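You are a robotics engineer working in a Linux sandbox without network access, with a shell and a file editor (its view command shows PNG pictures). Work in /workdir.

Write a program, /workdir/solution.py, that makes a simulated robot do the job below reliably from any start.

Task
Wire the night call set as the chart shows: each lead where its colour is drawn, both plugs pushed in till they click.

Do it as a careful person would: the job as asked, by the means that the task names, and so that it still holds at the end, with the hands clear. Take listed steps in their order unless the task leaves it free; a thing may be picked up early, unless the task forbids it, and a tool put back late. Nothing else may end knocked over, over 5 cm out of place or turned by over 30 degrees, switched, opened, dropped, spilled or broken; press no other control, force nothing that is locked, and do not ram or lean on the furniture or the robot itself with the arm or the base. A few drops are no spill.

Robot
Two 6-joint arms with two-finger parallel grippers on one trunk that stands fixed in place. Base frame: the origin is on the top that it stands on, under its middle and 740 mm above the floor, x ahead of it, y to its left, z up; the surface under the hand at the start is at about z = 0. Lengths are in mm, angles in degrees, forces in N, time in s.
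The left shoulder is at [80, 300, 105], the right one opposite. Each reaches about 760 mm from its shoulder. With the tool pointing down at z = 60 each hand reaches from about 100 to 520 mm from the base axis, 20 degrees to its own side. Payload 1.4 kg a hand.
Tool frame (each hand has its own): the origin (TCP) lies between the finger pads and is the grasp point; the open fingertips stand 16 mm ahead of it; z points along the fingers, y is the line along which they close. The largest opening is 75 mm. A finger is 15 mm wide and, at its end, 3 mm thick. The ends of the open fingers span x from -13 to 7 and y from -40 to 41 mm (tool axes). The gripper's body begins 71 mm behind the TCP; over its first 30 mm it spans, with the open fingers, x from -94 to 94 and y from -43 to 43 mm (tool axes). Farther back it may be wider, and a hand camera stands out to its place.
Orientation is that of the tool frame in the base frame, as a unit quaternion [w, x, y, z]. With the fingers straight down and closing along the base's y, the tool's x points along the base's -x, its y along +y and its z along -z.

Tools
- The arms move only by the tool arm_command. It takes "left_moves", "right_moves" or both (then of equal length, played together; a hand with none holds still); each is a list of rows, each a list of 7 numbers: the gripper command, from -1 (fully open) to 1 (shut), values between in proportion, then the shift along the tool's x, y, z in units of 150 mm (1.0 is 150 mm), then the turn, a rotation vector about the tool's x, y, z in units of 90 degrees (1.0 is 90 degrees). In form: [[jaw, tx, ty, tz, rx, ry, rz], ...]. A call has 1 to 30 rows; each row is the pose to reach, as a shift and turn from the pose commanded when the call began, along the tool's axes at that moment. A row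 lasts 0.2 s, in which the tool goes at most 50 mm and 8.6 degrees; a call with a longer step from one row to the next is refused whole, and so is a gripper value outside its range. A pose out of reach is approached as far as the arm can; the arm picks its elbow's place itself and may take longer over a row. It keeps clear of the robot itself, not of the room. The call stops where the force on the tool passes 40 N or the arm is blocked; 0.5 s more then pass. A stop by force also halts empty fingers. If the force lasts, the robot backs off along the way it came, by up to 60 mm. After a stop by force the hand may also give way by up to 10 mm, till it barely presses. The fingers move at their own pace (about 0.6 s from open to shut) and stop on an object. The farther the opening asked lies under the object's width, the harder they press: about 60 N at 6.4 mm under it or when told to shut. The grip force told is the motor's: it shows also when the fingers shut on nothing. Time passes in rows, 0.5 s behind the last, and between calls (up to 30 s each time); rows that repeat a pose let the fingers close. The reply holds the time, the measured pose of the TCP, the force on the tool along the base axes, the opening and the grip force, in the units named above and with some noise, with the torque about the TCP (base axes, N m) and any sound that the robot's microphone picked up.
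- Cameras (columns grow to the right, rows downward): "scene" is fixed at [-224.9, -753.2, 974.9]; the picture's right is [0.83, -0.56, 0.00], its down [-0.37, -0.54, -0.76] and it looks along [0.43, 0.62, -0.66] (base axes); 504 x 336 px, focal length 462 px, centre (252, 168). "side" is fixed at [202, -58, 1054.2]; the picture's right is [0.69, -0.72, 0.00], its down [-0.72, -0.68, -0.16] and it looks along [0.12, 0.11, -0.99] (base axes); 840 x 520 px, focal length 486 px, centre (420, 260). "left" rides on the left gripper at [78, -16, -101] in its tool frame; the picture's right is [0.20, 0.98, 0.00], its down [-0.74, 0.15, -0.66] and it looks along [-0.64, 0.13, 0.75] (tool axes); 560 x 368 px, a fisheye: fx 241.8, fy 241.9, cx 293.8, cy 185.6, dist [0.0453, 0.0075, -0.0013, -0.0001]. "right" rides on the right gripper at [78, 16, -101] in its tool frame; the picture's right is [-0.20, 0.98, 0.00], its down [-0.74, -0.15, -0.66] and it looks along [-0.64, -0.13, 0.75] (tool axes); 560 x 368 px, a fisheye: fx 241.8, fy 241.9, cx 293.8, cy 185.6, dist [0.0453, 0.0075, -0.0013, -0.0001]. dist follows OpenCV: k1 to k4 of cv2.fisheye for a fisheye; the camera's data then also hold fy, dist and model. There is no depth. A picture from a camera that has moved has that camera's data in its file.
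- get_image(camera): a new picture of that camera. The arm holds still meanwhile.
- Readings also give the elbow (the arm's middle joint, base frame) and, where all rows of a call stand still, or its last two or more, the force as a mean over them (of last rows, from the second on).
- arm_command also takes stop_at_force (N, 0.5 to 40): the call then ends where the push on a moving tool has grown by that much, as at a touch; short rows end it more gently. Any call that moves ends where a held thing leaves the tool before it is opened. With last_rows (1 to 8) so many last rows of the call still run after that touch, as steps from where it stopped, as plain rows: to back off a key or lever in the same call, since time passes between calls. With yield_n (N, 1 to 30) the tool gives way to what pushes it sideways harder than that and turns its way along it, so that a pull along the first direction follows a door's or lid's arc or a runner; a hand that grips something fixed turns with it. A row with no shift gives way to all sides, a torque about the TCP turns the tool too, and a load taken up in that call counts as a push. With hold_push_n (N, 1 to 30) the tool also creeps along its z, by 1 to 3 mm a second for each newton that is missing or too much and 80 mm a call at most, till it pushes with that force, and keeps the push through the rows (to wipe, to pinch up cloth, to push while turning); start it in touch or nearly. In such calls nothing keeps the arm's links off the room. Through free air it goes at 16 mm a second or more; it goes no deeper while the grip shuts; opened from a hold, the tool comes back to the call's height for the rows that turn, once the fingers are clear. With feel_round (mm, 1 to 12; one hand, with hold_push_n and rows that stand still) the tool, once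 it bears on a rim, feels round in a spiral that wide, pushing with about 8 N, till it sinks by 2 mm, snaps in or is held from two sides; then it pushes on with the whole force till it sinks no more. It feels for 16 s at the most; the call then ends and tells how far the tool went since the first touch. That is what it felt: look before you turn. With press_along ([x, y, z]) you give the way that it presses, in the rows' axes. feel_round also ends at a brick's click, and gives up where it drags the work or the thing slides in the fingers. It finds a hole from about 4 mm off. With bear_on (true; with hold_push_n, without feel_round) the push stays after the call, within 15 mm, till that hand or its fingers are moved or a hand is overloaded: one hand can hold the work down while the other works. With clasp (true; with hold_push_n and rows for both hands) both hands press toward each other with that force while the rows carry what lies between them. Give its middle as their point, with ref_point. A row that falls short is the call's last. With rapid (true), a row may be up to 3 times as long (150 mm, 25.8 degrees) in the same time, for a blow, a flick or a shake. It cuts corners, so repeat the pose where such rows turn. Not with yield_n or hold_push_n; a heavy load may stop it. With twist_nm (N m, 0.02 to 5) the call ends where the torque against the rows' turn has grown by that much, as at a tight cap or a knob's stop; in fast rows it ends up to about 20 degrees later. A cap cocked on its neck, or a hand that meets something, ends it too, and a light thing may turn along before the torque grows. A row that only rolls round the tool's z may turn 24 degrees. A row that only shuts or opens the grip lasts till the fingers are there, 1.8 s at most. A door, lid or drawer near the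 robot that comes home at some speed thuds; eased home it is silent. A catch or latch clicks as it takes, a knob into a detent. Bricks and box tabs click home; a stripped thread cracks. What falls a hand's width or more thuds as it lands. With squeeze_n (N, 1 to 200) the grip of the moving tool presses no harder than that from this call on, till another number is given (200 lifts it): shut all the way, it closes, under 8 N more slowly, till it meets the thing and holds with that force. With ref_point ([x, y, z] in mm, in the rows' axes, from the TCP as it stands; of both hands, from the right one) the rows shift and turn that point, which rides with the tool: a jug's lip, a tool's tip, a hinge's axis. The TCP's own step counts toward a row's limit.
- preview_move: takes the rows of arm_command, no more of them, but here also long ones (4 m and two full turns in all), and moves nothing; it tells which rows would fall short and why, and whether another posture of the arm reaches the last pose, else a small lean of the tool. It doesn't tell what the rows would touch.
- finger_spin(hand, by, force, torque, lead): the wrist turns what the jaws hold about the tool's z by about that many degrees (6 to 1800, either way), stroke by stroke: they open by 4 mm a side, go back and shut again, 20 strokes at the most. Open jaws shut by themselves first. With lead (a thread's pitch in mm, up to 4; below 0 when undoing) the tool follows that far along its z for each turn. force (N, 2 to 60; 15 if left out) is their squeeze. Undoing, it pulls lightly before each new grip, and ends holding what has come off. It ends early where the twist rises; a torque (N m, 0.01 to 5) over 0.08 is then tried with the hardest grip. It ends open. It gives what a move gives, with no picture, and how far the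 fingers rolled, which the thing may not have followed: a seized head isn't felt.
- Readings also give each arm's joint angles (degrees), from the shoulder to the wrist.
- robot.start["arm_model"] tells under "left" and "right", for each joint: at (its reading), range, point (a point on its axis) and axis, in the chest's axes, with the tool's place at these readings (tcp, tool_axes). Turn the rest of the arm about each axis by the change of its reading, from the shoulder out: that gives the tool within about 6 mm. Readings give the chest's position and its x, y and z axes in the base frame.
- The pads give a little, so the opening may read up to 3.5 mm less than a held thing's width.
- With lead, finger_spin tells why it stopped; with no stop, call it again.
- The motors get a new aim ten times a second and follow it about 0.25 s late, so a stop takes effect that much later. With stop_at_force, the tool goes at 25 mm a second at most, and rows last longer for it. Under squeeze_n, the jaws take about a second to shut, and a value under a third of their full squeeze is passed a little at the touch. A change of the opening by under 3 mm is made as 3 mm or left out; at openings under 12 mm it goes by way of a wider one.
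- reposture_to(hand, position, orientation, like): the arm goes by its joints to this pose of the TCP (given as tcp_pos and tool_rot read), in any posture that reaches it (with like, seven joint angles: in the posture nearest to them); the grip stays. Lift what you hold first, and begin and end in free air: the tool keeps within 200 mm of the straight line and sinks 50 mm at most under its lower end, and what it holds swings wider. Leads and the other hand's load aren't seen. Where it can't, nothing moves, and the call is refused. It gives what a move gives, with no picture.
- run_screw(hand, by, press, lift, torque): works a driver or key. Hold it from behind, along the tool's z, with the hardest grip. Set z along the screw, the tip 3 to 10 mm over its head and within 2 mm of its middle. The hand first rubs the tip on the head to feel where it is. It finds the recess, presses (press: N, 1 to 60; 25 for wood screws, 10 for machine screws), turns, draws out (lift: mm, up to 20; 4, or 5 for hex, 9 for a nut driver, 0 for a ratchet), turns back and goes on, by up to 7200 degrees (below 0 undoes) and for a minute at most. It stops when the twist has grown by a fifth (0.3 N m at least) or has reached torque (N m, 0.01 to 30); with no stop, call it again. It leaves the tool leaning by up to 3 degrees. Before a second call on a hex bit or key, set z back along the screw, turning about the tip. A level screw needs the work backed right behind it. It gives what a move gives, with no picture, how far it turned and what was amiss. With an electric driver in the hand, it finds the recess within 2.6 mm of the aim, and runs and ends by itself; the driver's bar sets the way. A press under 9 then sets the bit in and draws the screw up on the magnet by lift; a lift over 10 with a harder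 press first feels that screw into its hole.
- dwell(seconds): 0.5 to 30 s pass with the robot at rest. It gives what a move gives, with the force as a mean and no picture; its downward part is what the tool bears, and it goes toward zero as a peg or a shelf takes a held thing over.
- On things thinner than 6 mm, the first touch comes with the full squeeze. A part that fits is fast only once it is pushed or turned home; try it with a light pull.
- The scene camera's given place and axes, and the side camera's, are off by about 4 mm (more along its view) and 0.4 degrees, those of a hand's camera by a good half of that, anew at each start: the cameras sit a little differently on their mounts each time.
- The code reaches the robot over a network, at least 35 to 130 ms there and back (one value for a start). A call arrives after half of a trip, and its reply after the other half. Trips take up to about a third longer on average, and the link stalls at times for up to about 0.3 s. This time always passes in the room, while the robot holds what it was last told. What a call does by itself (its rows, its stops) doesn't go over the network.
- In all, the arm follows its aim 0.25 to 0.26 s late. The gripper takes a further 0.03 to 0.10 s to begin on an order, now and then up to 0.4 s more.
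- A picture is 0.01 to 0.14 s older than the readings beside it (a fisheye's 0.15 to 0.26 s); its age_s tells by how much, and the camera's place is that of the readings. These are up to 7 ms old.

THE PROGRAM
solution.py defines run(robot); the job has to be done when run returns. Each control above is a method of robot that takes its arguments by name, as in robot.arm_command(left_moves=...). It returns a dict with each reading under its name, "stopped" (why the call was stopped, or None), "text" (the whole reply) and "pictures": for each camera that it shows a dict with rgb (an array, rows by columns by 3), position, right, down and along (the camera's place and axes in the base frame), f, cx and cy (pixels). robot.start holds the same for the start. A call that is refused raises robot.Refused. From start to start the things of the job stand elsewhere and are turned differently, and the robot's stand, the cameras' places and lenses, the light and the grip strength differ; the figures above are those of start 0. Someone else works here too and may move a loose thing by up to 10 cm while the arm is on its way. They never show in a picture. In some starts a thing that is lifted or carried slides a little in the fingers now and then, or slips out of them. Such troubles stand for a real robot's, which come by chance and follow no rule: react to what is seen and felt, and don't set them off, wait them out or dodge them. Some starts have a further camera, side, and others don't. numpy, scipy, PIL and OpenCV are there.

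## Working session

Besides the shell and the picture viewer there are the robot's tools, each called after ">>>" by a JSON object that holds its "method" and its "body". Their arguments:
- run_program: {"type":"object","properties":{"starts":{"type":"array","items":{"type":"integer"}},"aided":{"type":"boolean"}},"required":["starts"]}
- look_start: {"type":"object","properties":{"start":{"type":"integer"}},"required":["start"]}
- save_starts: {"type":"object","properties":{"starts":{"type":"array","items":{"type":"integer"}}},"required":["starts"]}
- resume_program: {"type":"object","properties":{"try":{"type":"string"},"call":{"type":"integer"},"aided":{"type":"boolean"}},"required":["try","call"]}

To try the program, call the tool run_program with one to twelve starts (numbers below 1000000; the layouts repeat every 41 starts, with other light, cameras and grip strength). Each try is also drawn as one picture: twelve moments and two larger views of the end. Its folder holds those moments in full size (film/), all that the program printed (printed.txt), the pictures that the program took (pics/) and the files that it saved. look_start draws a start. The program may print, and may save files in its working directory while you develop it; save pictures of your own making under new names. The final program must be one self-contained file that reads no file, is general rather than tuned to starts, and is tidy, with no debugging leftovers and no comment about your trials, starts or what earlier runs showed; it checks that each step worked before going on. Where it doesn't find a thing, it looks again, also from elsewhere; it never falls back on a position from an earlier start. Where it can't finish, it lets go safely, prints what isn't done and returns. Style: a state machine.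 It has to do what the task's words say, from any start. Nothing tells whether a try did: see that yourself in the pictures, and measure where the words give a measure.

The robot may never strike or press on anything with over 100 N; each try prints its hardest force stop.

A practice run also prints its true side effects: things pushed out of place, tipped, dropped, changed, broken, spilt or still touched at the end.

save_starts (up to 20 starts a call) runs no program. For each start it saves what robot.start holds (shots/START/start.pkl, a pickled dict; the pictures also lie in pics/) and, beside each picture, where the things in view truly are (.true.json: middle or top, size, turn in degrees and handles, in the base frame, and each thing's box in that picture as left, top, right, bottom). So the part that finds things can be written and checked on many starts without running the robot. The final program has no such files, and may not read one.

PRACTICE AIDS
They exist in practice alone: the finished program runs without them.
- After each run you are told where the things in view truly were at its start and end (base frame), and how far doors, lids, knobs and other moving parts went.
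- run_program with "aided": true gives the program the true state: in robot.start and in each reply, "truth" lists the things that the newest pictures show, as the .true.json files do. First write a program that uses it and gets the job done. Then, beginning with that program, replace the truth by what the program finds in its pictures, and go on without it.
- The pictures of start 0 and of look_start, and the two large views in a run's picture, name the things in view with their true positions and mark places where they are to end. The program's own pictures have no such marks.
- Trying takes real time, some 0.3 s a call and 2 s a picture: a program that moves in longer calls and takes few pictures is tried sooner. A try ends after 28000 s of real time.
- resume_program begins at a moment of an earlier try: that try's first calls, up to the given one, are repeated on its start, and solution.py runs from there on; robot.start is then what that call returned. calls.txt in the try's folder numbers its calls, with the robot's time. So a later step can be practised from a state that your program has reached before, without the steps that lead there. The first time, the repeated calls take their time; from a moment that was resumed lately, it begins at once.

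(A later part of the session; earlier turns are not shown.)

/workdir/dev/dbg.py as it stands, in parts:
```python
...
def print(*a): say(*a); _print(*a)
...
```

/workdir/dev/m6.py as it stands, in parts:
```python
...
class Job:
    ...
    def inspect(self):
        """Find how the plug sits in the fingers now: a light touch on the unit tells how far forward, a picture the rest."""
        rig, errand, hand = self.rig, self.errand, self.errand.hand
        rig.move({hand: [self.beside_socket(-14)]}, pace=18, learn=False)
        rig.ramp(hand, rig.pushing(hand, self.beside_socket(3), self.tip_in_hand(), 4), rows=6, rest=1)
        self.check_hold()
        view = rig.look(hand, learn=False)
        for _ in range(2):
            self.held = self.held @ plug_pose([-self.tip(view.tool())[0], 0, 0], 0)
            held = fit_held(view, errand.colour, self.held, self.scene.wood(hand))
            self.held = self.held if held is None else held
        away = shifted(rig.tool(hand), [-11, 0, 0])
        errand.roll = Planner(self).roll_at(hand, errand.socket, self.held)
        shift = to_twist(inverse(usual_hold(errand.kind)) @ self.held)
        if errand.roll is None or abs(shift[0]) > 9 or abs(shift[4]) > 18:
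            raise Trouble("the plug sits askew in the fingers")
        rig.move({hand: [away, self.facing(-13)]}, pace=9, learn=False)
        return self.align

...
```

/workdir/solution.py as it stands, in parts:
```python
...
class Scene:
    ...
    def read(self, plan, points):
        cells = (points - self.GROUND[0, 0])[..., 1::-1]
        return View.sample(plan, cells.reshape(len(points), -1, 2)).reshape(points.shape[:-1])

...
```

```bash
cd /workdir/dev; python3 - <<'E'
s=open('m6.py').read()
s=s.replace('"""Find how the plug sits in the fingers now: a light touch on the unit tells how far forward, a picture the rest."""','"""Find how the plug sits in the fingers: a light touch on the unit tells how far out, a picture the rest."""')
open('m6.py','w').write(s)
E
python3 build.py; awk 'length>120 {print FILENAME": "FNR}' ../solution.py | head; python3 -m pyflakes ../solution.py 2>&1 | head; cat m0.py m1.py | cut -c1-200; cat build.py; cat dbg.py; cat inj3.py
```

```text
python3.13: No module named pyflakes
"""Wire the night call set: five leads, ten plugs, as the chart shows."""
import base64
import copy
import functools
import itertools
import re
import zlib

import cv2
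import numpy as np
from scipy.optimize import least_squares
from scipy.spatial.transform import Rotation

# Lengths are in mm, angles in degrees.  Poses are 4 x 4 matrices.  Unless a name says otherwise they are given in
# the set's frame: its origin is on the table under the middle of the row of sockets, x points into the sockets,
# y along the row to the left and z up.

HANDS = ("left", "right")
SOCKET_Y = np.array([315, 210, 118.5, 74.5, 30.5, -13.5, -105, -189, -231, -315])
SOCKET_Z = 42.2

# What is printed on the fronts of the units (names, labels and socket rings): 1 mm a cell, ink from 0 to 7.
PRINT_SHAPE = (49, 721)
PRINT_CORNER = (360, 79.3)
PRINT = """
@@TEMPLATE@@
"""


class Trouble(Exception):
    """A step didn't go as it should."""


# ---------------------------------------------------------------------------------------------------- geometry

def pose(rotation, position):
    result = np.eye(4)
    result[:3, :3], result[:3, 3] = rotation, position
    return result


def inverse(frame):
    return pose(frame[:3, :3].T, -frame[:3, :3].T @ frame[:3, 3])


def apply(frame, points):
    return np.asarray(points, float) @ frame[:3, :3].T + frame[:3, 3]


def from_twist(twist):
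    """The pose that is a shift (first three numbers) and a turn (last three)."""
    return pose(cv2.Rodrigues(np.radians(np.asarray(twist[3:6], float)))[0], twist[:3])


def to_twist(frame):
    return np.r_[frame[:3, 3], Rotation.from_matrix(frame[:3, :3]).as_rotvec(degrees=True)]


def nearest_rotation(matrix):
    u, _, v = np.linalg.svd(matrix)
    return u @ v


def shifted(frame, shift):
    return pose(frame[:3, :3], frame[:3, 3] + shift)


def between(first, last, share):
    turn = to_twist(inverse(first) @ last)[3:]
    return shifted(first @ from_twist(np.r_[0, 0, 0, turn * share]), (last - first)[:3, 3] * share)


def distance_of(first, last):
    return np.linalg.norm((last - first)[:3, 3])


def unit(vector):
    return vector / np.linalg.norm(vector, axis=-1, keepdims=True)


def grid(xs, ys, zs):
    return np.stack(np.meshgrid(xs, ys, zs, indexing="ij"), axis=-1).reshape(-1, 3).astype(float)


def heading(yaw):
    return np.stack([np.cos(np.radians(yaw)), np.sin(np.radians(yaw)), 0.0 * yaw], axis=-1)


def wrapped(angle):
    return (angle + 180) % 360 - 180


def hand_pose(position, yaw, tilt):
    """Fingers down, leaning forward by tilt, with the hand's camera looking along yaw."""
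    turn = Rotation.from_euler("ZY", [yaw, -tilt], degrees=True).as_matrix()
    return pose(turn @ np.diag([-1.0, 1.0, -1.0]), position)


# ---------------------------------------------------------------------------------------------------- the arms

class Chain:
    """The kinematics of one arm in the base frame, by the angles that its six motors read."""
    JOINTS = [0, 1, 3, 4, 5, 6]

    def __init__(self, start, hand):
        model = start["arm_model"][hand]
        chest = pose(np.array(start["chest axes"]).T, start["chest position"])
        self.home = np.array(model["at"])[self.JOINTS]
        self.limits = np.array(model["range"])[self.JOINTS]
        self.points = apply(chest, np.array(model["point"])[self.JOINTS])
        self.axes = unit(np.array(model["axis"])[self.JOINTS] @ chest[:3, :3].T)
        self.tool = chest @ pose(nearest_rotation(np.array(model["tool_axes"]).T), model["tcp"])

    def forward(self, angles):
        """The tool's pose, and the joints' axes and a point on each."""
        frame, axes, points = np.eye(4), np.empty((6, 3)), np.empty((6, 3))
        for i, turn in enumerate(np.radians(angles - self.home)):
            axes[i], points[i] = frame[:3, :3] @ self.axes[i], apply(frame, self.points[i])
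            rotation = cv2.Rodrigues(self.axes[i] * turn)[0]
            frame = frame @ pose(rotation, self.points[i] - rotation @ self.points[i])
        return frame @ self.tool, axes, points

    def tool_at(self, angles):
        return self.forward(angles)[0]

    def jacobian(self, angles, point=(0, 0, 0)):
        """How a point of the tool shifts and the tool turns for each degree of each joint."""
        frame, axes, points = self.forward(angles)
        return np.vstack([np.radians(np.cross(axes, apply(frame, point) - points)).T, axes.T])

    def solve(self, goal, seed):
        """The angles that give the pose, or None."""
        angles = np.array(seed, float)
        for _ in range(25):
            frame, axes, points = self.forward(angles)
            miss = np.r_[goal[:3, 3] - frame[:3, 3], np.degrees(cv2.Rodrigues(goal[:3, :3] @ frame[:3, :3].T)[0][:, 0])]
            if np.abs(miss).max() < 0.01:
                return angles
            jacobian = np.vstack([np.radians(np.cross(axes, frame[:3, 3] - points)).T, axes.T])
            step = np.linalg.solve(jacobian.T @ jacobian + 1e-4 * np.eye(6), jacobian.T @ miss)
            angles += step * min(1.0, 25 / np.abs(step).max())
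        return None

    def margin(self, angles):
        """How far the nearest joint is from its limit."""
        return min((angles - self.limits[:, 0]).min(), (self.limits[:, 1] - angles).min())


import sys,glob,os
os.chdir('/workdir/dev')
def source(extra=()):
    s=''.join(open(f).read() for f in sorted(glob.glob('m[0-9].py')))
    s=s.replace('@@TEMPLATE@@',open('template.txt').read())
    return s+''.join('\n\n'+open(f).read() for f in extra)
open('core.py','w').write(source())
if __name__=='__main__':
    open('../solution.py','w').write(source(sys.argv[1:]).rstrip()+'\n')
import pickle, time, os, traceback
np.set_printoptions(precision=1, suppress=True, linewidth=220)
class Spy:
    def __init__(s, robot):
        s.robot, s.start, s.Refused, s.log = robot, robot.start, robot.Refused, [('start', {}, robot.start, {})]
        s.job = None; s.state = ''; s.first = 0
    def __getattr__(s, name):
        if name.startswith('__'): raise AttributeError(name)
        def call(**kw):
            r = getattr(s.robot, name)(**kw); s.log.append((name, kw, r, dict(state=s.state, n=s.first+len(s.log))))
            for l in r['text'].split('\n'):
                if l.startswith('stopped') or (l.startswith('heard') and l != 'heard: snap'): say('     !!', l)
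            return r
        return call
_print, _out = print, []
def say(*a): _out.append(' '.join(map(str, a)))
def print(*a): say(*a); _print(*a)
def truth(r, colour):
    return [(t['centre'], t['yaw']+90, t['tilt']-90) for t in r.get('truth', []) if t['name'] == colour + ' plug']
def desc(e):
    at = lambda f: '' if f is None else '(%d,%d,%d)' % (*f[:2, 3], round(yaw_of(f)))
    return '%s %s%s behind %d turned %d skew %d way %.0f -> %s other %s' % (e.hand, e.plug.colour, at(e.plug.frame), e.behind, e.turned, e.skew, e.in_the_way() if e.plug.course else -1, at(e.spot) or 'SOCKET %d' % e.socket, at(e.other_spot))
def snapshot(job):
    rig = {k: v for k, v in job.rig.__dict__.items() if k not in ('robot', 'chains', 'calibration', 'look', 'send')}
    cal = {k: v for k, v in job.rig.calibration.__dict__.items() if k in ('state', 'spread', 'last_angles')}
    return copy.deepcopy(dict(rig=rig, cal=cal, filled=job.filled, wiring=job.wiring, failed=job.failed, laid=job.laid))
def trace(job, spy):
    rig = job.rig; spy.snaps = {}
    def wrap(name):
        f = getattr(job, name)
        def g():
            spy.state = name; n = spy.first + len(spy.log) - 1; t = time.process_time()
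            if name == 'survey': spy.snaps[n] = snapshot(job)
            try: return f()
            except (ValueError, IndexError, cv2.error): say(traceback.format_exc()); raise
            finally:
                t = time.process_time() - t; e = job.errand; txt = ''
                if name == 'survey': txt = ' '.join('%s(%d,%d,%d f%.2f)' % (p.colour[:3], *p.position[:2], p.yaw, p.fit) for p in job.plugs) + ' marks ' + str([t_.view.marks for t_ in job.scene.tabletops])
                try:
                    if name == 'choose' and e and len(job.filled) < 10: txt = desc(e)
                    if name == 'approach': txt = '%s yaw %.1f fit %.2f way %.0f under %s' % (e.frame()[:2,3], yaw_of(e.frame()), e.plug.fit, e.in_the_way(), {c: (int(u.min()), int(u.max())) for c, u in e.plug.course.under.items() if len(u)})
                    if name in ('grip', 'inspect') and job.held is not None: txt = 'held %s w %.1f roll %s sag %s' % (to_twist(inverse(usual_hold(e.kind)) @ job.held), rig.opening(e.hand), e.roll, rig.sag[e.hand])
                    if name == 'read_chart': txt = str(job.wiring)
                except Exception as x: txt = 'TRACEFAIL ' + repr(x)
                say('#%d t%.0f cpu%.1f %s: %s' % (n, rig.reading['clock'], t, name, txt))
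        g.__name__ = name
        setattr(job, name, g)
    for name, f in list(Job.__dict__.items()):
        if callable(f) and name in STATES: wrap(name)
    look0, lean0 = rig.look, job.lean
    def look(hand, **kw):
        v = look0(hand, **kw); e = job.errand
        spy.log[-1][3].update(hand=hand, camera=v.camera, mount=v.mount, opening=v.opening, angles=v.angles, marks=v.marks, held=job.held, colour=e and e.plug.colour, socket=e and e.socket, plug=e and e.frame(), set=rig.calibration.set_pose(), filled=set(job.filled))
        if spy.state in ('inspect', 'align', 'enter', 'withdraw') and job.held is not None and e.socket is not None:
            mine = apply(rig.calibration.set_pose() @ v.tool() @ job.held, [(e.kind.pin - 9)/2, 0, 0])
            say('     look %s marks %d tip %s turn %s' % (spy.state, v.marks, job.tip(v.tool()), to_twist(v.tool() @ job.held)[3:]), [(np.array(t[0]) - mine, t[2]) for t in truth(spy.log[-1][2], e.plug.colour) if np.linalg.norm(np.array(t[0]) - mine) < 30])
        return v
    def lean(depth, force, *a, **kw):
        r = lean0(depth, force, *a, **kw)
        say('     lean %.1f %.0f -> %.1f askew %s e %.1f Fx %.0f %s' % (depth, force, r[0], r[1], np.abs(rig.aim[job.errand.hand]-rig.angles[job.errand.hand]).max(), rig.reading[job.errand.hand+'_ft_force'][0], 'CLICK' if rig.clicked else ''))
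        return r
    rig.look, job.lean = look, lean
STATES = 'begin lift set_down reach_down read_chart survey choose approach grip inspect carry align enter press withdraw regrip release lay_down recover check finish give_up'.split()
def run(robot):
    spy = Spy(robot); snap = None
    if 'RESUME' in globals():
        L = pickle.load(open('/workdir/runs/%s/log.pkl' % RESUME[0], 'rb')); spy.start = L['log'][0][2]; snap = L['snaps'][RESUME[1]]; spy.first = RESUME[1]; spy.log = [L['log'][0]]
    job = Job(spy); trace(job, spy); job.MOST_ROUNDS = globals().get('ROUNDS', 32)
    if snap:
        job.rig.__dict__.update(snap['rig']); job.rig.calibration.__dict__.update(snap['cal']); job.filled, job.wiring = snap['filled'], snap['wiring']
        job.unlocated, job.failed, job.laid = set(), snap.get('failed', job.failed), snap.get('laid', job.laid)
    if snap: job.begin = job.survey
    try: job.run()
    except Exception: print(traceback.format_exc())
    finally:
        print('FILLED', sorted(job.filled), 'troubles', job.troubles, 'rounds', job.rounds)
        open('trace.txt', 'w').write('\n'.join(_out) + '\n')
        pickle.dump(dict(log=spy.log, snaps=spy.snaps), open('log.pkl', 'wb'))
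_trace0 = trace
def trace(job, spy):
    rng = np.random.default_rng(int(np.asarray(spy.start['pictures']['left']['rgb']).sum()))
    rig, send0, press0, count = job.rig, job.rig.send, job.press, [0, 0]
    def press():
        if rng.random() < 0.25 and count[1] < 3:
            count[1] += 1
            say('!! INJECTED half'); job.lean(job.tip(job.rig.tool(job.errand.hand))[0] - 3, 0, rows=3); return job.release
        return press0()
    job.press = press
    _trace0(job, spy)
    def send(aims, rest=0):
        if spy.state in ('carry', 'inspect', 'align') and job.held is not None and count[0] < 3 and rng.random() < dict(carry=0.05, inspect=0.04, align=0.02)[spy.state]:
            count[0] += 1; hand = job.errand.hand
            send0({h: list(path[:max(1, int(len(path) * rng.random()))]) for h, path in aims.items()})
            for opening in (24.0, 0.0):
                rig.jaw[hand] = opening; send0({hand: [rig.aim[hand]]}, 1)
            rig.rest_aim(hand)
            raise Trouble('INJECTED drop at %s' % rig.tool(hand)[:3, 3])
        return send0(aims, rest)
    rig.send = send
```

```bash
cd /workdir/dev; cat m2.py m3.py | cut -c1-160
```

```text
# ---------------------------------------------------------------------------------------------------- pictures

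# One finger (tool axes, y outward from its pad) and the gripper's body, as the corners of convex shapes.
FINGER = np.array([[6, 0, 16], [6, 3, 16], [-6, 0, 16], [-6, 3, 16], [7, 0, -66], [7, 26, -40], [7, 24, -66],
                   [-45, 0, -28], [-45, 12, -30], [-70, 0, -45], [-70, 24, -66]], float)
FINGERTIP = np.array([[6, 0, 16], [6, 2.4, 16], [-6.3, 0, 16], [-6.3, 2.4, 16], [6.4, 0, -10], [6.4, 7, -10],
                      [-25, 0, -10], [-25, 7.8, -10]])
BODY = np.array([[x, y, z] for x in (-94, 10) for y in (-46, 46) for z in (-130, -62)], float)


def camera_pose(picture):
    axes = np.stack([picture["right"], picture["down"], picture["along"]], axis=1)
    return pose(nearest_rotation(axes), picture["position"])


class View:
    """A picture of a hand's fisheye camera.  Calibration.locate gives it its pose."""

    def __init__(self, picture, hand, angles, opening):
        self.hand, self.angles, self.opening = hand, angles, opening
        self.rgb = np.asarray(picture["rgb"]).astype(np.float32)
        self.gray = self.rgb.mean(axis=2)
        self.focal = np.array([picture["f"], picture["fy"]])
        self.centre = np.array([picture["cx"], picture["cy"]])
        self.distortion = np.r_[np.asarray(picture["dist"])[::-1], 1.0]
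        self.camera = self.mount = self.free = None
        self.marks = 0

    def pixels(self, points, camera=None):
        local = apply(inverse(self.camera if camera is None else camera), points)
        radius = np.hypot(local[..., 0], local[..., 1]) + 1e-9
        angle = np.arctan2(radius, local[..., 2])
        bent = angle * np.polyval(self.distortion, np.minimum(angle, 1.6) ** 2)
        return self.centre + self.focal * local[..., :2] * (bent / radius)[..., None]

    def tool(self):
        return self.camera @ inverse(self.mount)

    def rays(self, pixels):
        """Unit directions through pixels."""
        flat = (np.asarray(pixels, float) - self.centre) / self.focal
        bent = np.linalg.norm(flat, axis=-1) + 1e-9
        angle = bent
        for _ in range(6):
            angle = bent / np.polyval(self.distortion, angle ** 2)
        local = np.concatenate([flat * (np.sin(angle) / bent)[..., None], np.cos(angle)[..., None]], axis=-1)
        return local @ self.camera[:3, :3].T

    def on_level(self, pixels, height):
        rays = self.rays(pixels)
        return self.camera[:3, 3] + rays * ((height - self.camera[2, 3]) / np.minimum(rays[..., 2:], -1e-3))

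    @staticmethod
    def sample(image, pixels):
        return cv2.remap(image, np.asarray(pixels, np.float32), None, cv2.INTER_LINEAR)

    def shape_mask(self, corners, camera=None):
        """The pixels that a convex shape covers."""
        share = np.linspace(0, 1, 5)[:, None, None, None]
        points = (corners[:, None] * share + corners[None] * (1 - share)).reshape(-1, 3)
        mask = np.zeros(self.gray.shape, np.uint8)
        outline = cv2.convexHull(np.round(self.pixels(points, camera) * 8).astype(np.int32))
        return cv2.fillConvexPoly(mask, outline, 1, shift=3)

    def finger(self, shape, side):
        return (shape + [0, self.opening / 2, 0]) * [1, side, 1]

    def fingertips(self, mount):
        """Points of the two open fingers (tool axes) and the pixels that show them, where these stand out clearly."""
        points, pixels = [], []
        for side in (1, -1):
            point = self.finger(np.array([6.0, 1.5, 12]), side)
            expected = self.pixels(point, mount)
            column, row = np.round(expected).astype(int)
            outline = (self.pixels(self.finger(FINGERTIP, side), mount) - [column - 12, row - 12]) * 8 + 3.5
            shape = np.full((200, 200), 255, np.uint8)
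            cv2.fillConvexPoly(shape, cv2.convexHull(np.round(outline).astype(np.int32)), 0)
            shape = cv2.resize(shape, (25, 25), interpolation=cv2.INTER_AREA)
            shape = cv2.GaussianBlur(shape.astype(np.float32), (0, 0), 0.8)
            seen = self.gray[row - 24:row + 25, column - 24:column + 25]
            score = cv2.matchTemplate(seen, shape, cv2.TM_CCOEFF_NORMED)
            j, i = np.add(np.unravel_index(score[1:-1, 1:-1].argmax(), (23, 23)), 1)
            if score[j, i] > 0.94:
                points.append(point)
                pixels.append(expected + [i - 12 + parabola_peak(*score[j, i - 1:i + 2]),
                                          j - 12 + parabola_peak(*score[j - 1:j + 2, i])])
        return np.array(points), np.array(pixels)

    def set_mount(self, mount):
        """Given the camera's pose on the tool, mark the pixels that show neither the gripper nor the lens's rim."""
        self.mount = mount
        rows, columns = np.indices(self.gray.shape)
        lit = np.hypot(columns - self.centre[0], rows - self.centre[1]) < 282
        hidden = self.shape_mask(BODY, mount)
        for side in (1, -1):
            hidden |= self.shape_mask(self.finger(FINGER, side), mount)
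        self.free = (lit & (cv2.dilate(hidden, np.ones((7, 7), np.uint8)) == 0)).astype(np.float32)


def parabola_peak(before, at, after):
    return 0.5 * (before - after) / min(before - 2 * at + after, -1e-9)


class Fronts:
    """Finds the print on the units' fronts in a picture."""
    SCALE = 2
    BANDS = ((2, 15), (16, 29), (28, 48))

    def __init__(self):
        cells = np.frombuffer(zlib.decompress(base64.b64decode(PRINT)), np.uint8).reshape(PRINT_SHAPE)
        self.coarse = cv2.GaussianBlur(1 - cells.astype(np.float32) / 7, (0, 0), 1.0)
        rows, columns = np.indices((PRINT_SHAPE[0] * self.SCALE, PRINT_SHAPE[1] * self.SCALE), np.float32) / self.SCALE
        fine = cv2.remap(1 - cells.astype(np.float32) / 7, columns, rows, cv2.INTER_CUBIC, None, cv2.BORDER_REPLICATE)
        self.fine = cv2.GaussianBlur(fine, (0, 0), 0.5 * self.SCALE)
        self.patches = []
        for top, bottom in self.BANDS:
            inked = np.flatnonzero(cells[top + 2:bottom - 1].max(axis=0) > 1)
            for run in np.split(inked, np.flatnonzero(np.diff(inked) > 5) + 1):
                cuts = np.linspace(run[0] - 2, run[-1] + 2, 2 + (run[-1] - run[0]) // 23).round().astype(int)
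                self.patches += [(top, bottom, left, right) for left, right in zip(cuts, cuts[1:])]

    @staticmethod
    def point(row, column):
        row, column = np.broadcast_arrays(row, column)
        return np.stack([0.0 * row, PRINT_CORNER[0] - column, PRINT_CORNER[1] - row], axis=-1)

    def match(self, view, camera, reach):
        """Points of the fronts and the pixels that show them, each within reach (mm) of where camera puts it."""
        points, pixels, scale = [], [], self.SCALE
        for top, bottom, left, right in self.patches:
            middle = self.point((top + bottom) / 2, (left + right) / 2)
            probe = view.pixels(middle + [[0, 0, 0], [0, 1, 0], [0, 0, 1]], camera)
            if np.linalg.svd(probe[1:] - probe[0])[1][1] < 0.42 or middle[0] < camera[0, 3]:
                continue
            rows = np.arange((top - reach) * scale, (bottom + reach) * scale + 1) / scale
            columns = np.arange((left - reach) * scale, (right + reach) * scale + 1) / scale
            area = view.pixels(self.point(rows[:, None], columns[None]), camera)
            free = view.sample(view.free, area)
            if free.mean() < 0.4:
                continue
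            patch = self.fine[top * scale:bottom * scale + 1, left * scale:right * scale + 1]
            seen = cv2.GaussianBlur(view.sample(view.gray, area), (0, 0), 0.4 * scale)
            score = cv2.matchTemplate(seen, patch, cv2.TM_CCOEFF_NORMED)
            j, i = np.unravel_index(score.argmax(), score.shape)
            inside = 0 < j < score.shape[0] - 1 and 0 < i < score.shape[1] - 1
            if not inside or score[j, i] < 0.7 or free[j:j + patch.shape[0], i:i + patch.shape[1]].min() < 0.5:
                continue
            down = (j + parabola_peak(*score[j - 1:j + 2, i])) / scale - reach
            across = (i + parabola_peak(*score[j, i - 1:i + 2])) / scale - reach
            points.append(middle)
            pixels.append(view.pixels(middle - [0, across, down], camera))
        return np.array(points).reshape(-1, 3), np.array(pixels).reshape(-1, 2)

    def guesses(self, view, camera):
        """Matches like those of match, for when the set's place isn't known yet: the likeliest places of its units."""
        found = []
        for distance in range(-70, 71, 14):
            ys, zs = camera[1, 3] + np.arange(300, -300, -1.0), np.arange(130, -20, -1.0)
            plane = np.stack(np.broadcast_arrays(float(distance), ys[None], zs[:, None]), axis=-1)
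            area = view.pixels(plane, camera)
            seen = cv2.GaussianBlur(view.sample(view.gray, area), (0, 0), 1.0)
            for middle in (315, 210, 96, 8, -105, -210, -315):
                left = PRINT_CORNER[0] - middle - 38
                score = cv2.matchTemplate(seen, self.coarse[:, left:left + 77], cv2.TM_CCOEFF_NORMED)
                j, i = np.unravel_index(score.argmax(), score.shape)
                rows, columns = np.array([8, 8, 38, 38]), np.array([8, 68, 8, 68])
                found.append((score[j, i], self.point(rows, left + columns), area[j + rows, i + columns]))
        return [guess[1:] for guess in sorted(found, key=lambda guess: -guess[0])[:12]]


class Calibration:
    """A Kalman filter for the place of the set and for what the arms' readings are off by.

    Its state: the set's pose in the base frame, and for each arm its joints' offsets, their play, and the shift of
    the camera on its mount.  Every picture that shows the units' fronts corrects it.
    """
    PLAY = np.array([0.5, 0.4, 0.4, 0.6, 0.4, 0.4])
    PIXEL_NOISE = 0.25

    def __init__(self, start, chains):
        self.chains, self.fronts = chains, Fronts()
        self.state = np.r_[480.0, np.zeros(41)]
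        arm = np.r_[1.5, 1.5, 1.5, 2.5, 2.5, 2.5, self.PLAY, 2.0, 2.0, 2.0, 0.25, 0.25, 0.25]
        self.spread = np.diag(np.r_[80, 200, 0.5, 0.1, 0.1, 10, arm, arm] ** 2)
        self.nominal = {hand: inverse(chains[hand].tool) @ camera_pose(start["pictures"][hand]) for hand in HANDS}
        self.last_angles = {hand: chains[hand].home for hand in HANDS}

    @staticmethod
    def part(hand, name):
        first = 6 + 18 * HANDS.index(hand) + {"offset": 0, "play": 6, "mount": 12}[name]
        return slice(first, first + 6)

    def set_pose(self):
        """The set's frame in the base frame."""
        return from_twist(self.state[:6])

    def error(self, hand):
        return self.state[self.part(hand, "offset")] + self.state[self.part(hand, "play")]

    def mount(self, hand):
        return self.nominal[hand] @ from_twist(self.state[self.part(hand, "mount")])

    def tool(self, hand, angles):
        """Where the tool truly is at these readings."""
        return inverse(self.set_pose()) @ self.chains[hand].tool_at(angles + self.error(hand))

    def angles_for(self, hand, goal, seed):
        """The readings at which the tool truly is at goal, or None."""
        angles = self.chains[hand].solve(self.set_pose() @ goal, seed + self.error(hand))
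        return None if angles is None else angles - self.error(hand)

    def camera(self, view):
        return self.tool(view.hand, view.angles) @ self.mount(view.hand)

    def correct(self, predict, measured, noise, columns):
        """An iterated, robust Kalman step.  Returns the state's new spread and each measurement's miss."""
        before, jacobian = self.state.copy(), np.zeros((measured.size, self.state.size))
        for step in range(7):
            predicted = predict()
            if step in (0, 1, 3):
                for column in columns:
                    self.state[column] += 1e-3
                    jacobian[:, column] = (predict() - predicted).ravel() / 1e-3
                    self.state[column] -= 1e-3
            miss = np.linalg.norm(measured - predicted, axis=1)
            scale = max(1.5 * noise, 1.5 * np.median(miss))
            variance = np.repeat(noise ** 2 * (1 + (miss / scale) ** 2) ** 2, measured.shape[1])
            gain = np.linalg.solve(jacobian @ self.spread @ jacobian.T + np.diag(variance), jacobian @ self.spread).T
            self.state = before + gain @ ((measured - predicted).ravel() + jacobian @ (self.state - before))
        spread = self.spread - gain @ jacobian @ self.spread
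        return (spread + spread.T) / 2, np.linalg.norm(measured - predict(), axis=1)

    def fit(self, view, points, pixels, noise):
        first = self.part(view.hand, "offset").start
        return self.correct(lambda: view.pixels(points, self.camera(view)), pixels, noise,
                            [*range(6), *range(first, first + 18)])

    def learn_mount(self, view):
        """Correct the camera's place on the hand by where it sees the open fingers."""
        points, pixels = view.fingertips(self.mount(view.hand))
        if len(points):
            part = self.part(view.hand, "mount")
            self.spread, _ = self.correct(lambda: view.pixels(points, self.mount(view.hand)), pixels, 0.4,
                                          range(part.start, part.stop))

    def loosen(self, hand, angles):
        """The joints' play and give change as the arm moves."""
        keep = np.ones(self.state.size)
        part = self.part(hand, "play")
        keep[part] = 0.93 * np.exp(-np.abs(angles - self.last_angles[hand]).mean() / 25)
        self.state *= keep
        self.spread *= np.outer(keep, keep)
        self.spread[part, part] += np.diag((1 - keep[part] ** 2) * self.PLAY ** 2)
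        self.last_angles[hand] = angles

    def track(self, view, reaches):
        """Correct the state by matches sought within each reach in turn.  Returns how many fit, and the spread."""
        before = self.state.copy()
        for reach in reaches:
            points, pixels = self.fronts.match(view, self.camera(view), reach)
            if len(points) < 4:
                return 0, None
            self.state = before.copy()
            spread, miss = self.fit(view, points, pixels, self.PIXEL_NOISE)
        return int((miss < 0.8).sum()), spread

    def locate(self, view, search=False):
        """Give the view its pose, and learn from it.  With search, the set is sought in the whole picture."""
        if view.opening > 74:
            self.learn_mount(view)
        view.set_mount(self.mount(view.hand))
        self.loosen(view.hand, view.angles)
        before = self.state.copy()
        best = (0, before, self.spread)
        if search:
            attempts = [(guess, (7, 4, 2), 10) for guess in self.fronts.guesses(view, self.camera(view))]
        else:
            attempts = [(None, (5, 2), 5), (None, (12, 5, 2), 6)]
        for guess, reaches, fewest in attempts:
            self.state = before.copy()
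            if guess is not None:
                self.fit(view, *guess, 1.5)
< truncated lines 283-422 >
...f np.linalg.norm(np.ptp(spots[patch], axis=0)) > 38 and least < 1:
                yield from cores(thickness * patch, spots, least + 0.15)


class Tabletop:
    """What one picture shows of the table."""

    def __init__(self, view):
        self.view, self.wood = view, wood_colour(view)
        self.shares = colour_shares(view, self.wood)

    def share(self, colours):
        return np.max([self.shares[colour] for colour in colours], axis=0)

    def see(self, points, slack=0):
        """How far off each point is seen (infinitely if hidden), and how much of each colour shows within slack."""
        view, shape = self.view, points.shape[:-1]
        pixels = view.pixels(points.reshape(-1, shape[-1], 3))
        distances = np.linalg.norm(points - view.camera[:3, 3], axis=-1)
        visible = view.sample(view.free, pixels).reshape(shape) > 0.9
        window = np.ones((2 * round(slack * view.focal[0] / np.median(distances)) + 1,) * 2)
        amounts = {colour: view.sample(cv2.dilate(share * view.free, window), pixels).reshape(shape)
                   for colour, share in self.shares.items()}
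        return np.where(visible, distances, np.inf), amounts

    def at(self, points, colours):
        """How much of a lead of these colours shows at each point."""
        return self.view.sample(self.share(colours) * self.view.free, self.view.pixels(points))

    def cord_behind(self, colour, frame):
        """How plainly a cord leaves a plug's rear end, from 0 to 1."""
        turns, lengths = np.radians(np.arange(-40, 41, 4))[:, None], np.arange(3, 19, 2.0)
        points = np.broadcast_arrays(-KINDS[colour].half - 8 - lengths * np.cos(turns), lengths * np.sin(turns), -1.0)
        return min(1.0, 1.5 * self.at(apply(frame, np.stack(points, axis=-1)), [colour]).mean(axis=1).max())

    def fit_plug(self, colour, position, yaw):
        """Fit a plug that lies on the table to the pixels of its colour.  Other leads may lie across it."""
        view, kind = self.view, KINDS[colour]
        foreign = self.share(others(colour)) * (self.shares[colour] < 0.5)
        usable = view.free * (cv2.dilate(foreign, np.ones((3, 3))) < 0.6)
        distance = np.linalg.norm(position - view.camera[:3, 3])
        place = np.r_[position[:2], yaw]

        def frame_after(step):
            x, y, turn = place + step
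            return plug_pose([x, y, kind.radius], turn)

        for margin, softness in ((5, 1.0), (2.5, 0.5)):
            pixels = pixels_around(view, kind, frame_after(0), usable, max(3, margin * view.focal[0] / distance))
            if len(pixels) < 40:
                return None
            pixels = pixels[::1 + len(pixels) // 900]
            seen = self.shares[colour][pixels[:, 1], pixels[:, 0]]
            place += least_squares(lambda step: coverage(view, kind, frame_after(step), pixels, softness) - seen,
                                   [0, 0, 0], loss="soft_l1", f_scale=0.4, x_scale=[1, 1, 4], xtol=0.01, max_nfev=10).x
        frame = frame_after(0)
        drawn = coverage(view, kind, frame, pixels, 0.5)
        fit = 1 - ((drawn - seen) ** 2).sum() / max((drawn ** 2).sum(), 1)
        outline = view.pixels(apply(frame, np.r_[kind.grip, kind.boot]))[None]
        hidden = view.sample(view.free, outline).mean() < 0.93 or view.sample(usable, outline).mean() < 0.35
        inside_rail = apply(frame, kind.grip)[:, 0].max() > -8
        if fit < 0.65 or hidden or inside_rail:
            return None
        return Sighting(colour, frame, fit, fit + 0.2 * self.cord_behind(colour, frame) - distance / 2000)

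    def plugs(self, colours, near=None, within=None):
        """The plugs of these colours that lie on the table, or on it within some distance of a point."""
        view, found = self.view, []
        spots = view.on_level(np.stack(np.indices(view.gray.shape)[::-1], axis=-1), 6.5)
        distances = np.linalg.norm(spots - view.camera[:3, 3], axis=-1)
        table = (view.free > 0) & (spots[..., 0] < -8) & (np.abs(spots[..., 1]) < 690) & (distances < 420)
        if near is not None:
            table &= np.linalg.norm(spots - near, axis=-1) < within
        for colour in colours:
            covered = ((self.shares[colour] > 0.5) & table).astype(np.uint8)
            thickness = (cv2.distanceTransform(covered, cv2.DIST_L2, 5) - 0.3) * distances / view.focal[0]
            for core in cores(thickness / KINDS[colour].radius, spots):
                middle = core.mean(axis=0)
                axis = np.linalg.svd((core - middle)[:, :2], full_matrices=False)[2][0]
                yaw = np.degrees(np.arctan2(axis[1], axis[0]))
                found += [self.fit_plug(colour, middle + 1.5 * heading(turn), turn) for turn in (yaw, yaw + 180)]
        return distinct([sighting for sighting in found if sighting])

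    def covers(self, plug):
        """Whether leads fill the place of a plug here, as they do if it still lies there, half hidden."""
        return self.at(apply(plug.frame, grid(np.arange(-12, 13, 3), [-3, 0, 3], [2]))[None], KINDS).mean() > 0.4


class Scene:
    """What several pictures show of the table, with a plan of its leads (1 mm a cell) from the nearest ones."""
    GROUND = grid(np.arange(-420, 0), np.arange(-690, 690), [2.5]).reshape(420, 1380, 3)

    def __init__(self):
        self.tabletops = []
        self.nearest = np.full(self.GROUND.shape[:2], np.inf)
        self.plan = {colour: np.full(self.nearest.shape, 0.1, np.float32) for colour in KINDS}

    def add(self, tabletop):
        self.tabletops.append(tabletop)
        distances, amounts = tabletop.see(self.GROUND)
        for colour, amount in amounts.items():
            lead = np.clip(2.5 * amount - 0.75, 0, 1)
            self.plan[colour] = np.where(distances < self.nearest, lead, self.plan[colour])
        self.nearest = np.minimum(self.nearest, distances)

    def wood(self, hand):
        return np.median([tabletop.wood for tabletop in self.tabletops if tabletop.view.hand == hand], axis=0)

    def read(self, plan, points):
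        cells = (points - self.GROUND[0, 0])[..., 1::-1]
        return View.sample(plan, cells.reshape(len(points), -1, 2)).reshape(points.shape[:-1])

    def cords(self, points, colours):
        """Whether a lead of these colours shows uppermost at each point of the table (0 to 1)."""
        return np.max([self.read(self.plan[colour], points) for colour in colours], axis=0)

    def occupied(self, points):
        """For each colour, whether its lead is at each point in space (0 to 1): all near pictures have to agree."""
        distances, amounts = zip(*(tabletop.see(points, slack=1.5) for tabletop in self.tabletops))
        near = np.array(distances) <= np.clip(np.sort(distances, axis=0)[:2][-1], 400, 520)
        least = {colour: np.where(near, [seen[colour] for seen in amounts], 1).min(axis=0) for colour in KINDS}
        return {colour: np.clip(3 * least[colour] - 1, 0, 1) * near.any(axis=0) for colour in KINDS}

    def trace(self, plug, places):
        """Points at even places along a plug and its cord: the smoothest way on its colour or under other leads."""
        foreign = np.max([self.plan[colour] for colour in others(plug.colour)], axis=0)
        likely = cv2.GaussianBlur(np.maximum(self.plan[plug.colour], 0.4 * foreign), (0, 0), 1.0)
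        paths = apply(plug.frame, grid(-places[places <= 24], [0], [0]))[None]
        yaws, scores, stride = np.array([plug.yaw]), np.zeros(1), (places[1] - places[0]) * np.arange(1, 5)[:, None] / 4
        while paths.shape[1] < len(places):
            parents, turns, _ = grid(np.arange(len(yaws)), np.arange(-32, 33, 4), [0]).astype(int).T
            yaws = yaws[parents] + turns
            steps = paths[parents, -1:] - heading(yaws)[:, None] * stride
            scores = scores[parents] + self.read(likely, steps).mean(axis=1) - (turns / 50) ** 2
            order = np.argsort(-scores)
            _, first = np.unique(np.c_[steps[order, -1] // 1.5, yaws[order] // 8], axis=0, return_index=True)
            kept = order[np.sort(first)[:200]]
            paths = np.concatenate([paths[parents], steps[:, -1:]], axis=1)
            paths, yaws, scores = paths[kept], yaws[kept], scores[kept]
        return paths[0]

    def in_socket(self, socket, colour):
        """Whether a plug of this colour sticks in a socket; None if no picture shows the place."""
        points, misses = grid(np.arange(-29, -18), [SOCKET_Y[socket]], [SOCKET_Z + 2])[None], []
        for tabletop in self.tabletops:
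            if tabletop.see(points)[0].max() < 480:
                seen = np.median(View.sample(tabletop.view.rgb, tabletop.view.pixels(points))[0], axis=0)
                miss = np.log((seen + 1) / tabletop.wood / KINDS[colour].tint)
                misses.append(np.linalg.norm(miss - 0.5 * miss.mean()))
        return bool(np.median(misses) < 0.55) if misses else None


class Course:
    """How a plug's cord runs, and maps of what lies around it: of other leads, low and high, and of its own.

    A place is given by how far it lies behind the plug's middle, along the cord, and how far beside that.  Also kept
    are the places where the cord is shown, where it is lying on the table, and where it runs under each other lead.
    """
    KNOTS, BEHIND, BESIDE = np.arange(-56, 217, 8), np.arange(-46, 207, 2), np.arange(-26, 27)
    HEIGHTS = [2, 6, 10, 14, 19, 25, 31, 37, 43, 49, 55, 62]

    def __init__(self, scene, plug):
        self.points = scene.trace(plug, self.KNOTS)
        section = grid([0], self.BESIDE, self.HEIGHTS).reshape(len(self.BESIDE), -1, 3)
        points = np.array([apply(self.frame(behind, 0), section) for behind in self.BEHIND])
        occupied, line = scene.occupied(points), points[:, np.abs(self.BESIDE) < 2, 0]
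        foreign = np.max([occupied[colour] for colour in others(plug.colour)], axis=0)
        self.low, self.high = foreign[..., :4].max(axis=2), foreign[..., 4:].max(axis=2)
        self.own = occupied[plug.colour][..., :2].max(axis=2)
        uppermost = {colour: scene.cords(line, [colour]).mean(axis=1) for colour in KINDS}
        self.shown = self.BEHIND[uppermost[plug.colour] > 0.5]
        self.lying = np.intersect1d(self.shown, self.BEHIND[self.own[:, np.abs(self.BESIDE) < 3].max(axis=1) > 0.5])
        self.line = line[(self.BEHIND > -plug.kind.tip) & (self.BEHIND < self.shown.max(initial=24)), 1]
        self.under = {}
        for colour in others(plug.colour):
            hidden = (uppermost[colour] > np.maximum(uppermost[plug.colour], 0.3)) & (self.BEHIND > -plug.kind.half + 2)
            crossed = occupied[colour][:, np.abs(self.BESIDE) < 3].max(axis=(1, 2)) > 0.5
            crossed &= np.convolve(hidden, np.ones(31), "same") > 0
            self.under[colour] = self.BEHIND[(hidden | crossed) & (self.BEHIND < self.shown.max(initial=24))]

    def frame(self, behind, height=2.0):
        """The pose at a place of the cord, with x toward the plug."""
        places = np.add(behind, [-8, 0, 8])
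        ahead, here, back = np.transpose([np.interp(places, self.KNOTS, part) for part in self.points.T[:2]])
        return plug_pose([*here, height], np.degrees(np.arctan2(*(ahead - back)[::-1])))


def rim_scores(view, held, radius, angles, colour, offsets):
    """How plainly a held grip's rim shows (at these angles from its top), with its middle at each of the offsets."""
    outward = np.c_[0 * angles, np.sin(np.radians(angles)), np.cos(np.radians(angles))]
    unlike = cv2.GaussianBlur(np.linalg.norm(view.rgb - colour, axis=2).astype(np.float32), (0, 0), 0.5)
    rims = [apply(held, offsets[:, None] + (radius + side) * outward) for side in (-0.55, 0.55)]
    inner, outer = (view.sample(unlike, view.pixels(rim, view.mount)) for rim in rims)
    edge = (outer - inner) / (0.35 * inner + 25)
    return (edge / (1 + np.abs(edge) / 2)).mean(axis=1)


def fit_held(view, colour, held, wood):
    """A held plug's pose from the two rims of its grip, given how far forward its tip is; None if they aren't seen."""
    kind = KINDS[colour]
    rear_end = apply(held, grid([-kind.half], np.arange(-5, 5.1, 0.5), np.arange(-9, 9.1, 0.5)))
    seen = view.sample(view.rgb, view.pixels(rear_end[None], view.mount))[0]
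    likeness = -seen.sum(axis=1) if colour == "black" else seen / wood @ (kind.tint - kind.tint.mean())
    lit = np.median(seen[likeness >= np.percentile(likeness, 70)], axis=0)
    ys, zs = np.zeros(1) if colour == "black" else np.arange(-1, 1.1, 0.25), np.arange(-12, 12.1, 0.25)
    offsets, shape = grid([0], ys, zs), (len(ys), len(zs))
    rear = rim_scores(view, held, kind.radius - 0.1, np.arange(0, 360, 10), lit, offsets - [kind.half, 0, 0])
    front = rim_scores(view, held, kind.radius - 0.7, np.arange(-40, 41, 8), lit if colour == "black" else lit / 2,
                       offsets + [kind.half, 0, 0])
    rear, front = np.broadcast_arrays(rear.reshape(shape)[:, :, None], front.reshape(shape)[:, None, :])
    y, z_rear, z_front = np.meshgrid(ys, zs, zs, indexing="ij")
    z, pitch = (z_rear + z_front) / 2, np.degrees(np.arctan((z_front - z_rear) / (2 * kind.half)))
    scores = rear + 0.5 * front - 0.02 * (y ** 2 + (z / 4) ** 2 + (pitch / 9) ** 2)
    best = np.unravel_index(scores.argmax(), scores.shape)
    return held @ plug_pose([0, y[best], z[best]], 0, pitch[best]) if rear[best] > 0.15 and front[best] > 0.3 else None


# ---------------------------------------------------------------------------------------------------- the chart

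INKS = {"black": (0.2, 0.2, 0.2), "blue": (0.25, 0.45, 0.85), "green": (0.25, 0.65, 0.35), "red": (0.9, 0.27, 0.25),
        "yellow": (0.97, 0.8, 0.2)}


def wiring_on_chart(view):
    """The colour for each socket, from left to right, or None.

    The leads are drawn hanging from the row of sockets, so a level line just under that row crosses ten strokes.
    """
    plane = np.stack(np.broadcast_arrays(200.0, np.arange(420, -420, -1.0), np.arange(420, 80, -1.0)[:, None]), axis=-1)
    pixels = view.pixels(plane)
    picture = cv2.blur(view.sample(view.rgb * view.free[..., None], pixels), (1, 7))
    paper = cv2.blur(cv2.morphologyEx(picture, cv2.MORPH_CLOSE, np.ones((1, 17))), (5, 5))
    white = paper.min(axis=2) > 0.7 * np.percentile(paper.min(axis=2), 95)
    ink = (1 - picture / np.maximum(paper, 1)) * cv2.erode(white.astype(np.uint8), np.ones((3, 15)))[..., None]
    darkening = unit(1 - np.array(list(INKS.values())))
    readings = []
    for row in ink:
        inked = np.flatnonzero(row.max(axis=1) > 0.35)
        strokes = [run for run in np.split(inked, np.flatnonzero(np.diff(inked) > 1) + 1) if len(run) > 1]
        colours = tuple(list(INKS)[(darkening @ row[stroke].sum(axis=0)).argmax()] for stroke in strokes)
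        if sorted(colours) == sorted(2 * list(INKS)):
            readings.append(colours)
    best = max(readings, key=readings.count, default=None)
    return best if readings.count(best) >= max(10, 0.8 * len(readings)) else None
```

```bash
cd /workdir/dev; cat r.py; ls /workdir/runs | tail -8; df -h /workdir | tail -1; echo "ROUNDS = 45" > r45.py; python3 build.py dbg.py r45.py; tail -3 ../solution.py; python3 -c "
for s in (94,86,91,99,104,117): print(s, s%41)"
```

```text
RESUME=('028_start25',44); PLAN={1:'half',3:'deaf',5:'half',8:'deaf',10:'half',13:'half',15:'deaf'}
029_start5010
029_start777
030_start25
031_start45
031_start53
031_start57
031_start58
031_start66
/dev/vda        252G  4.4G   77G   6% /


ROUNDS = 45
94 12
86 4
91 9
99 17
104 22
117 35
```

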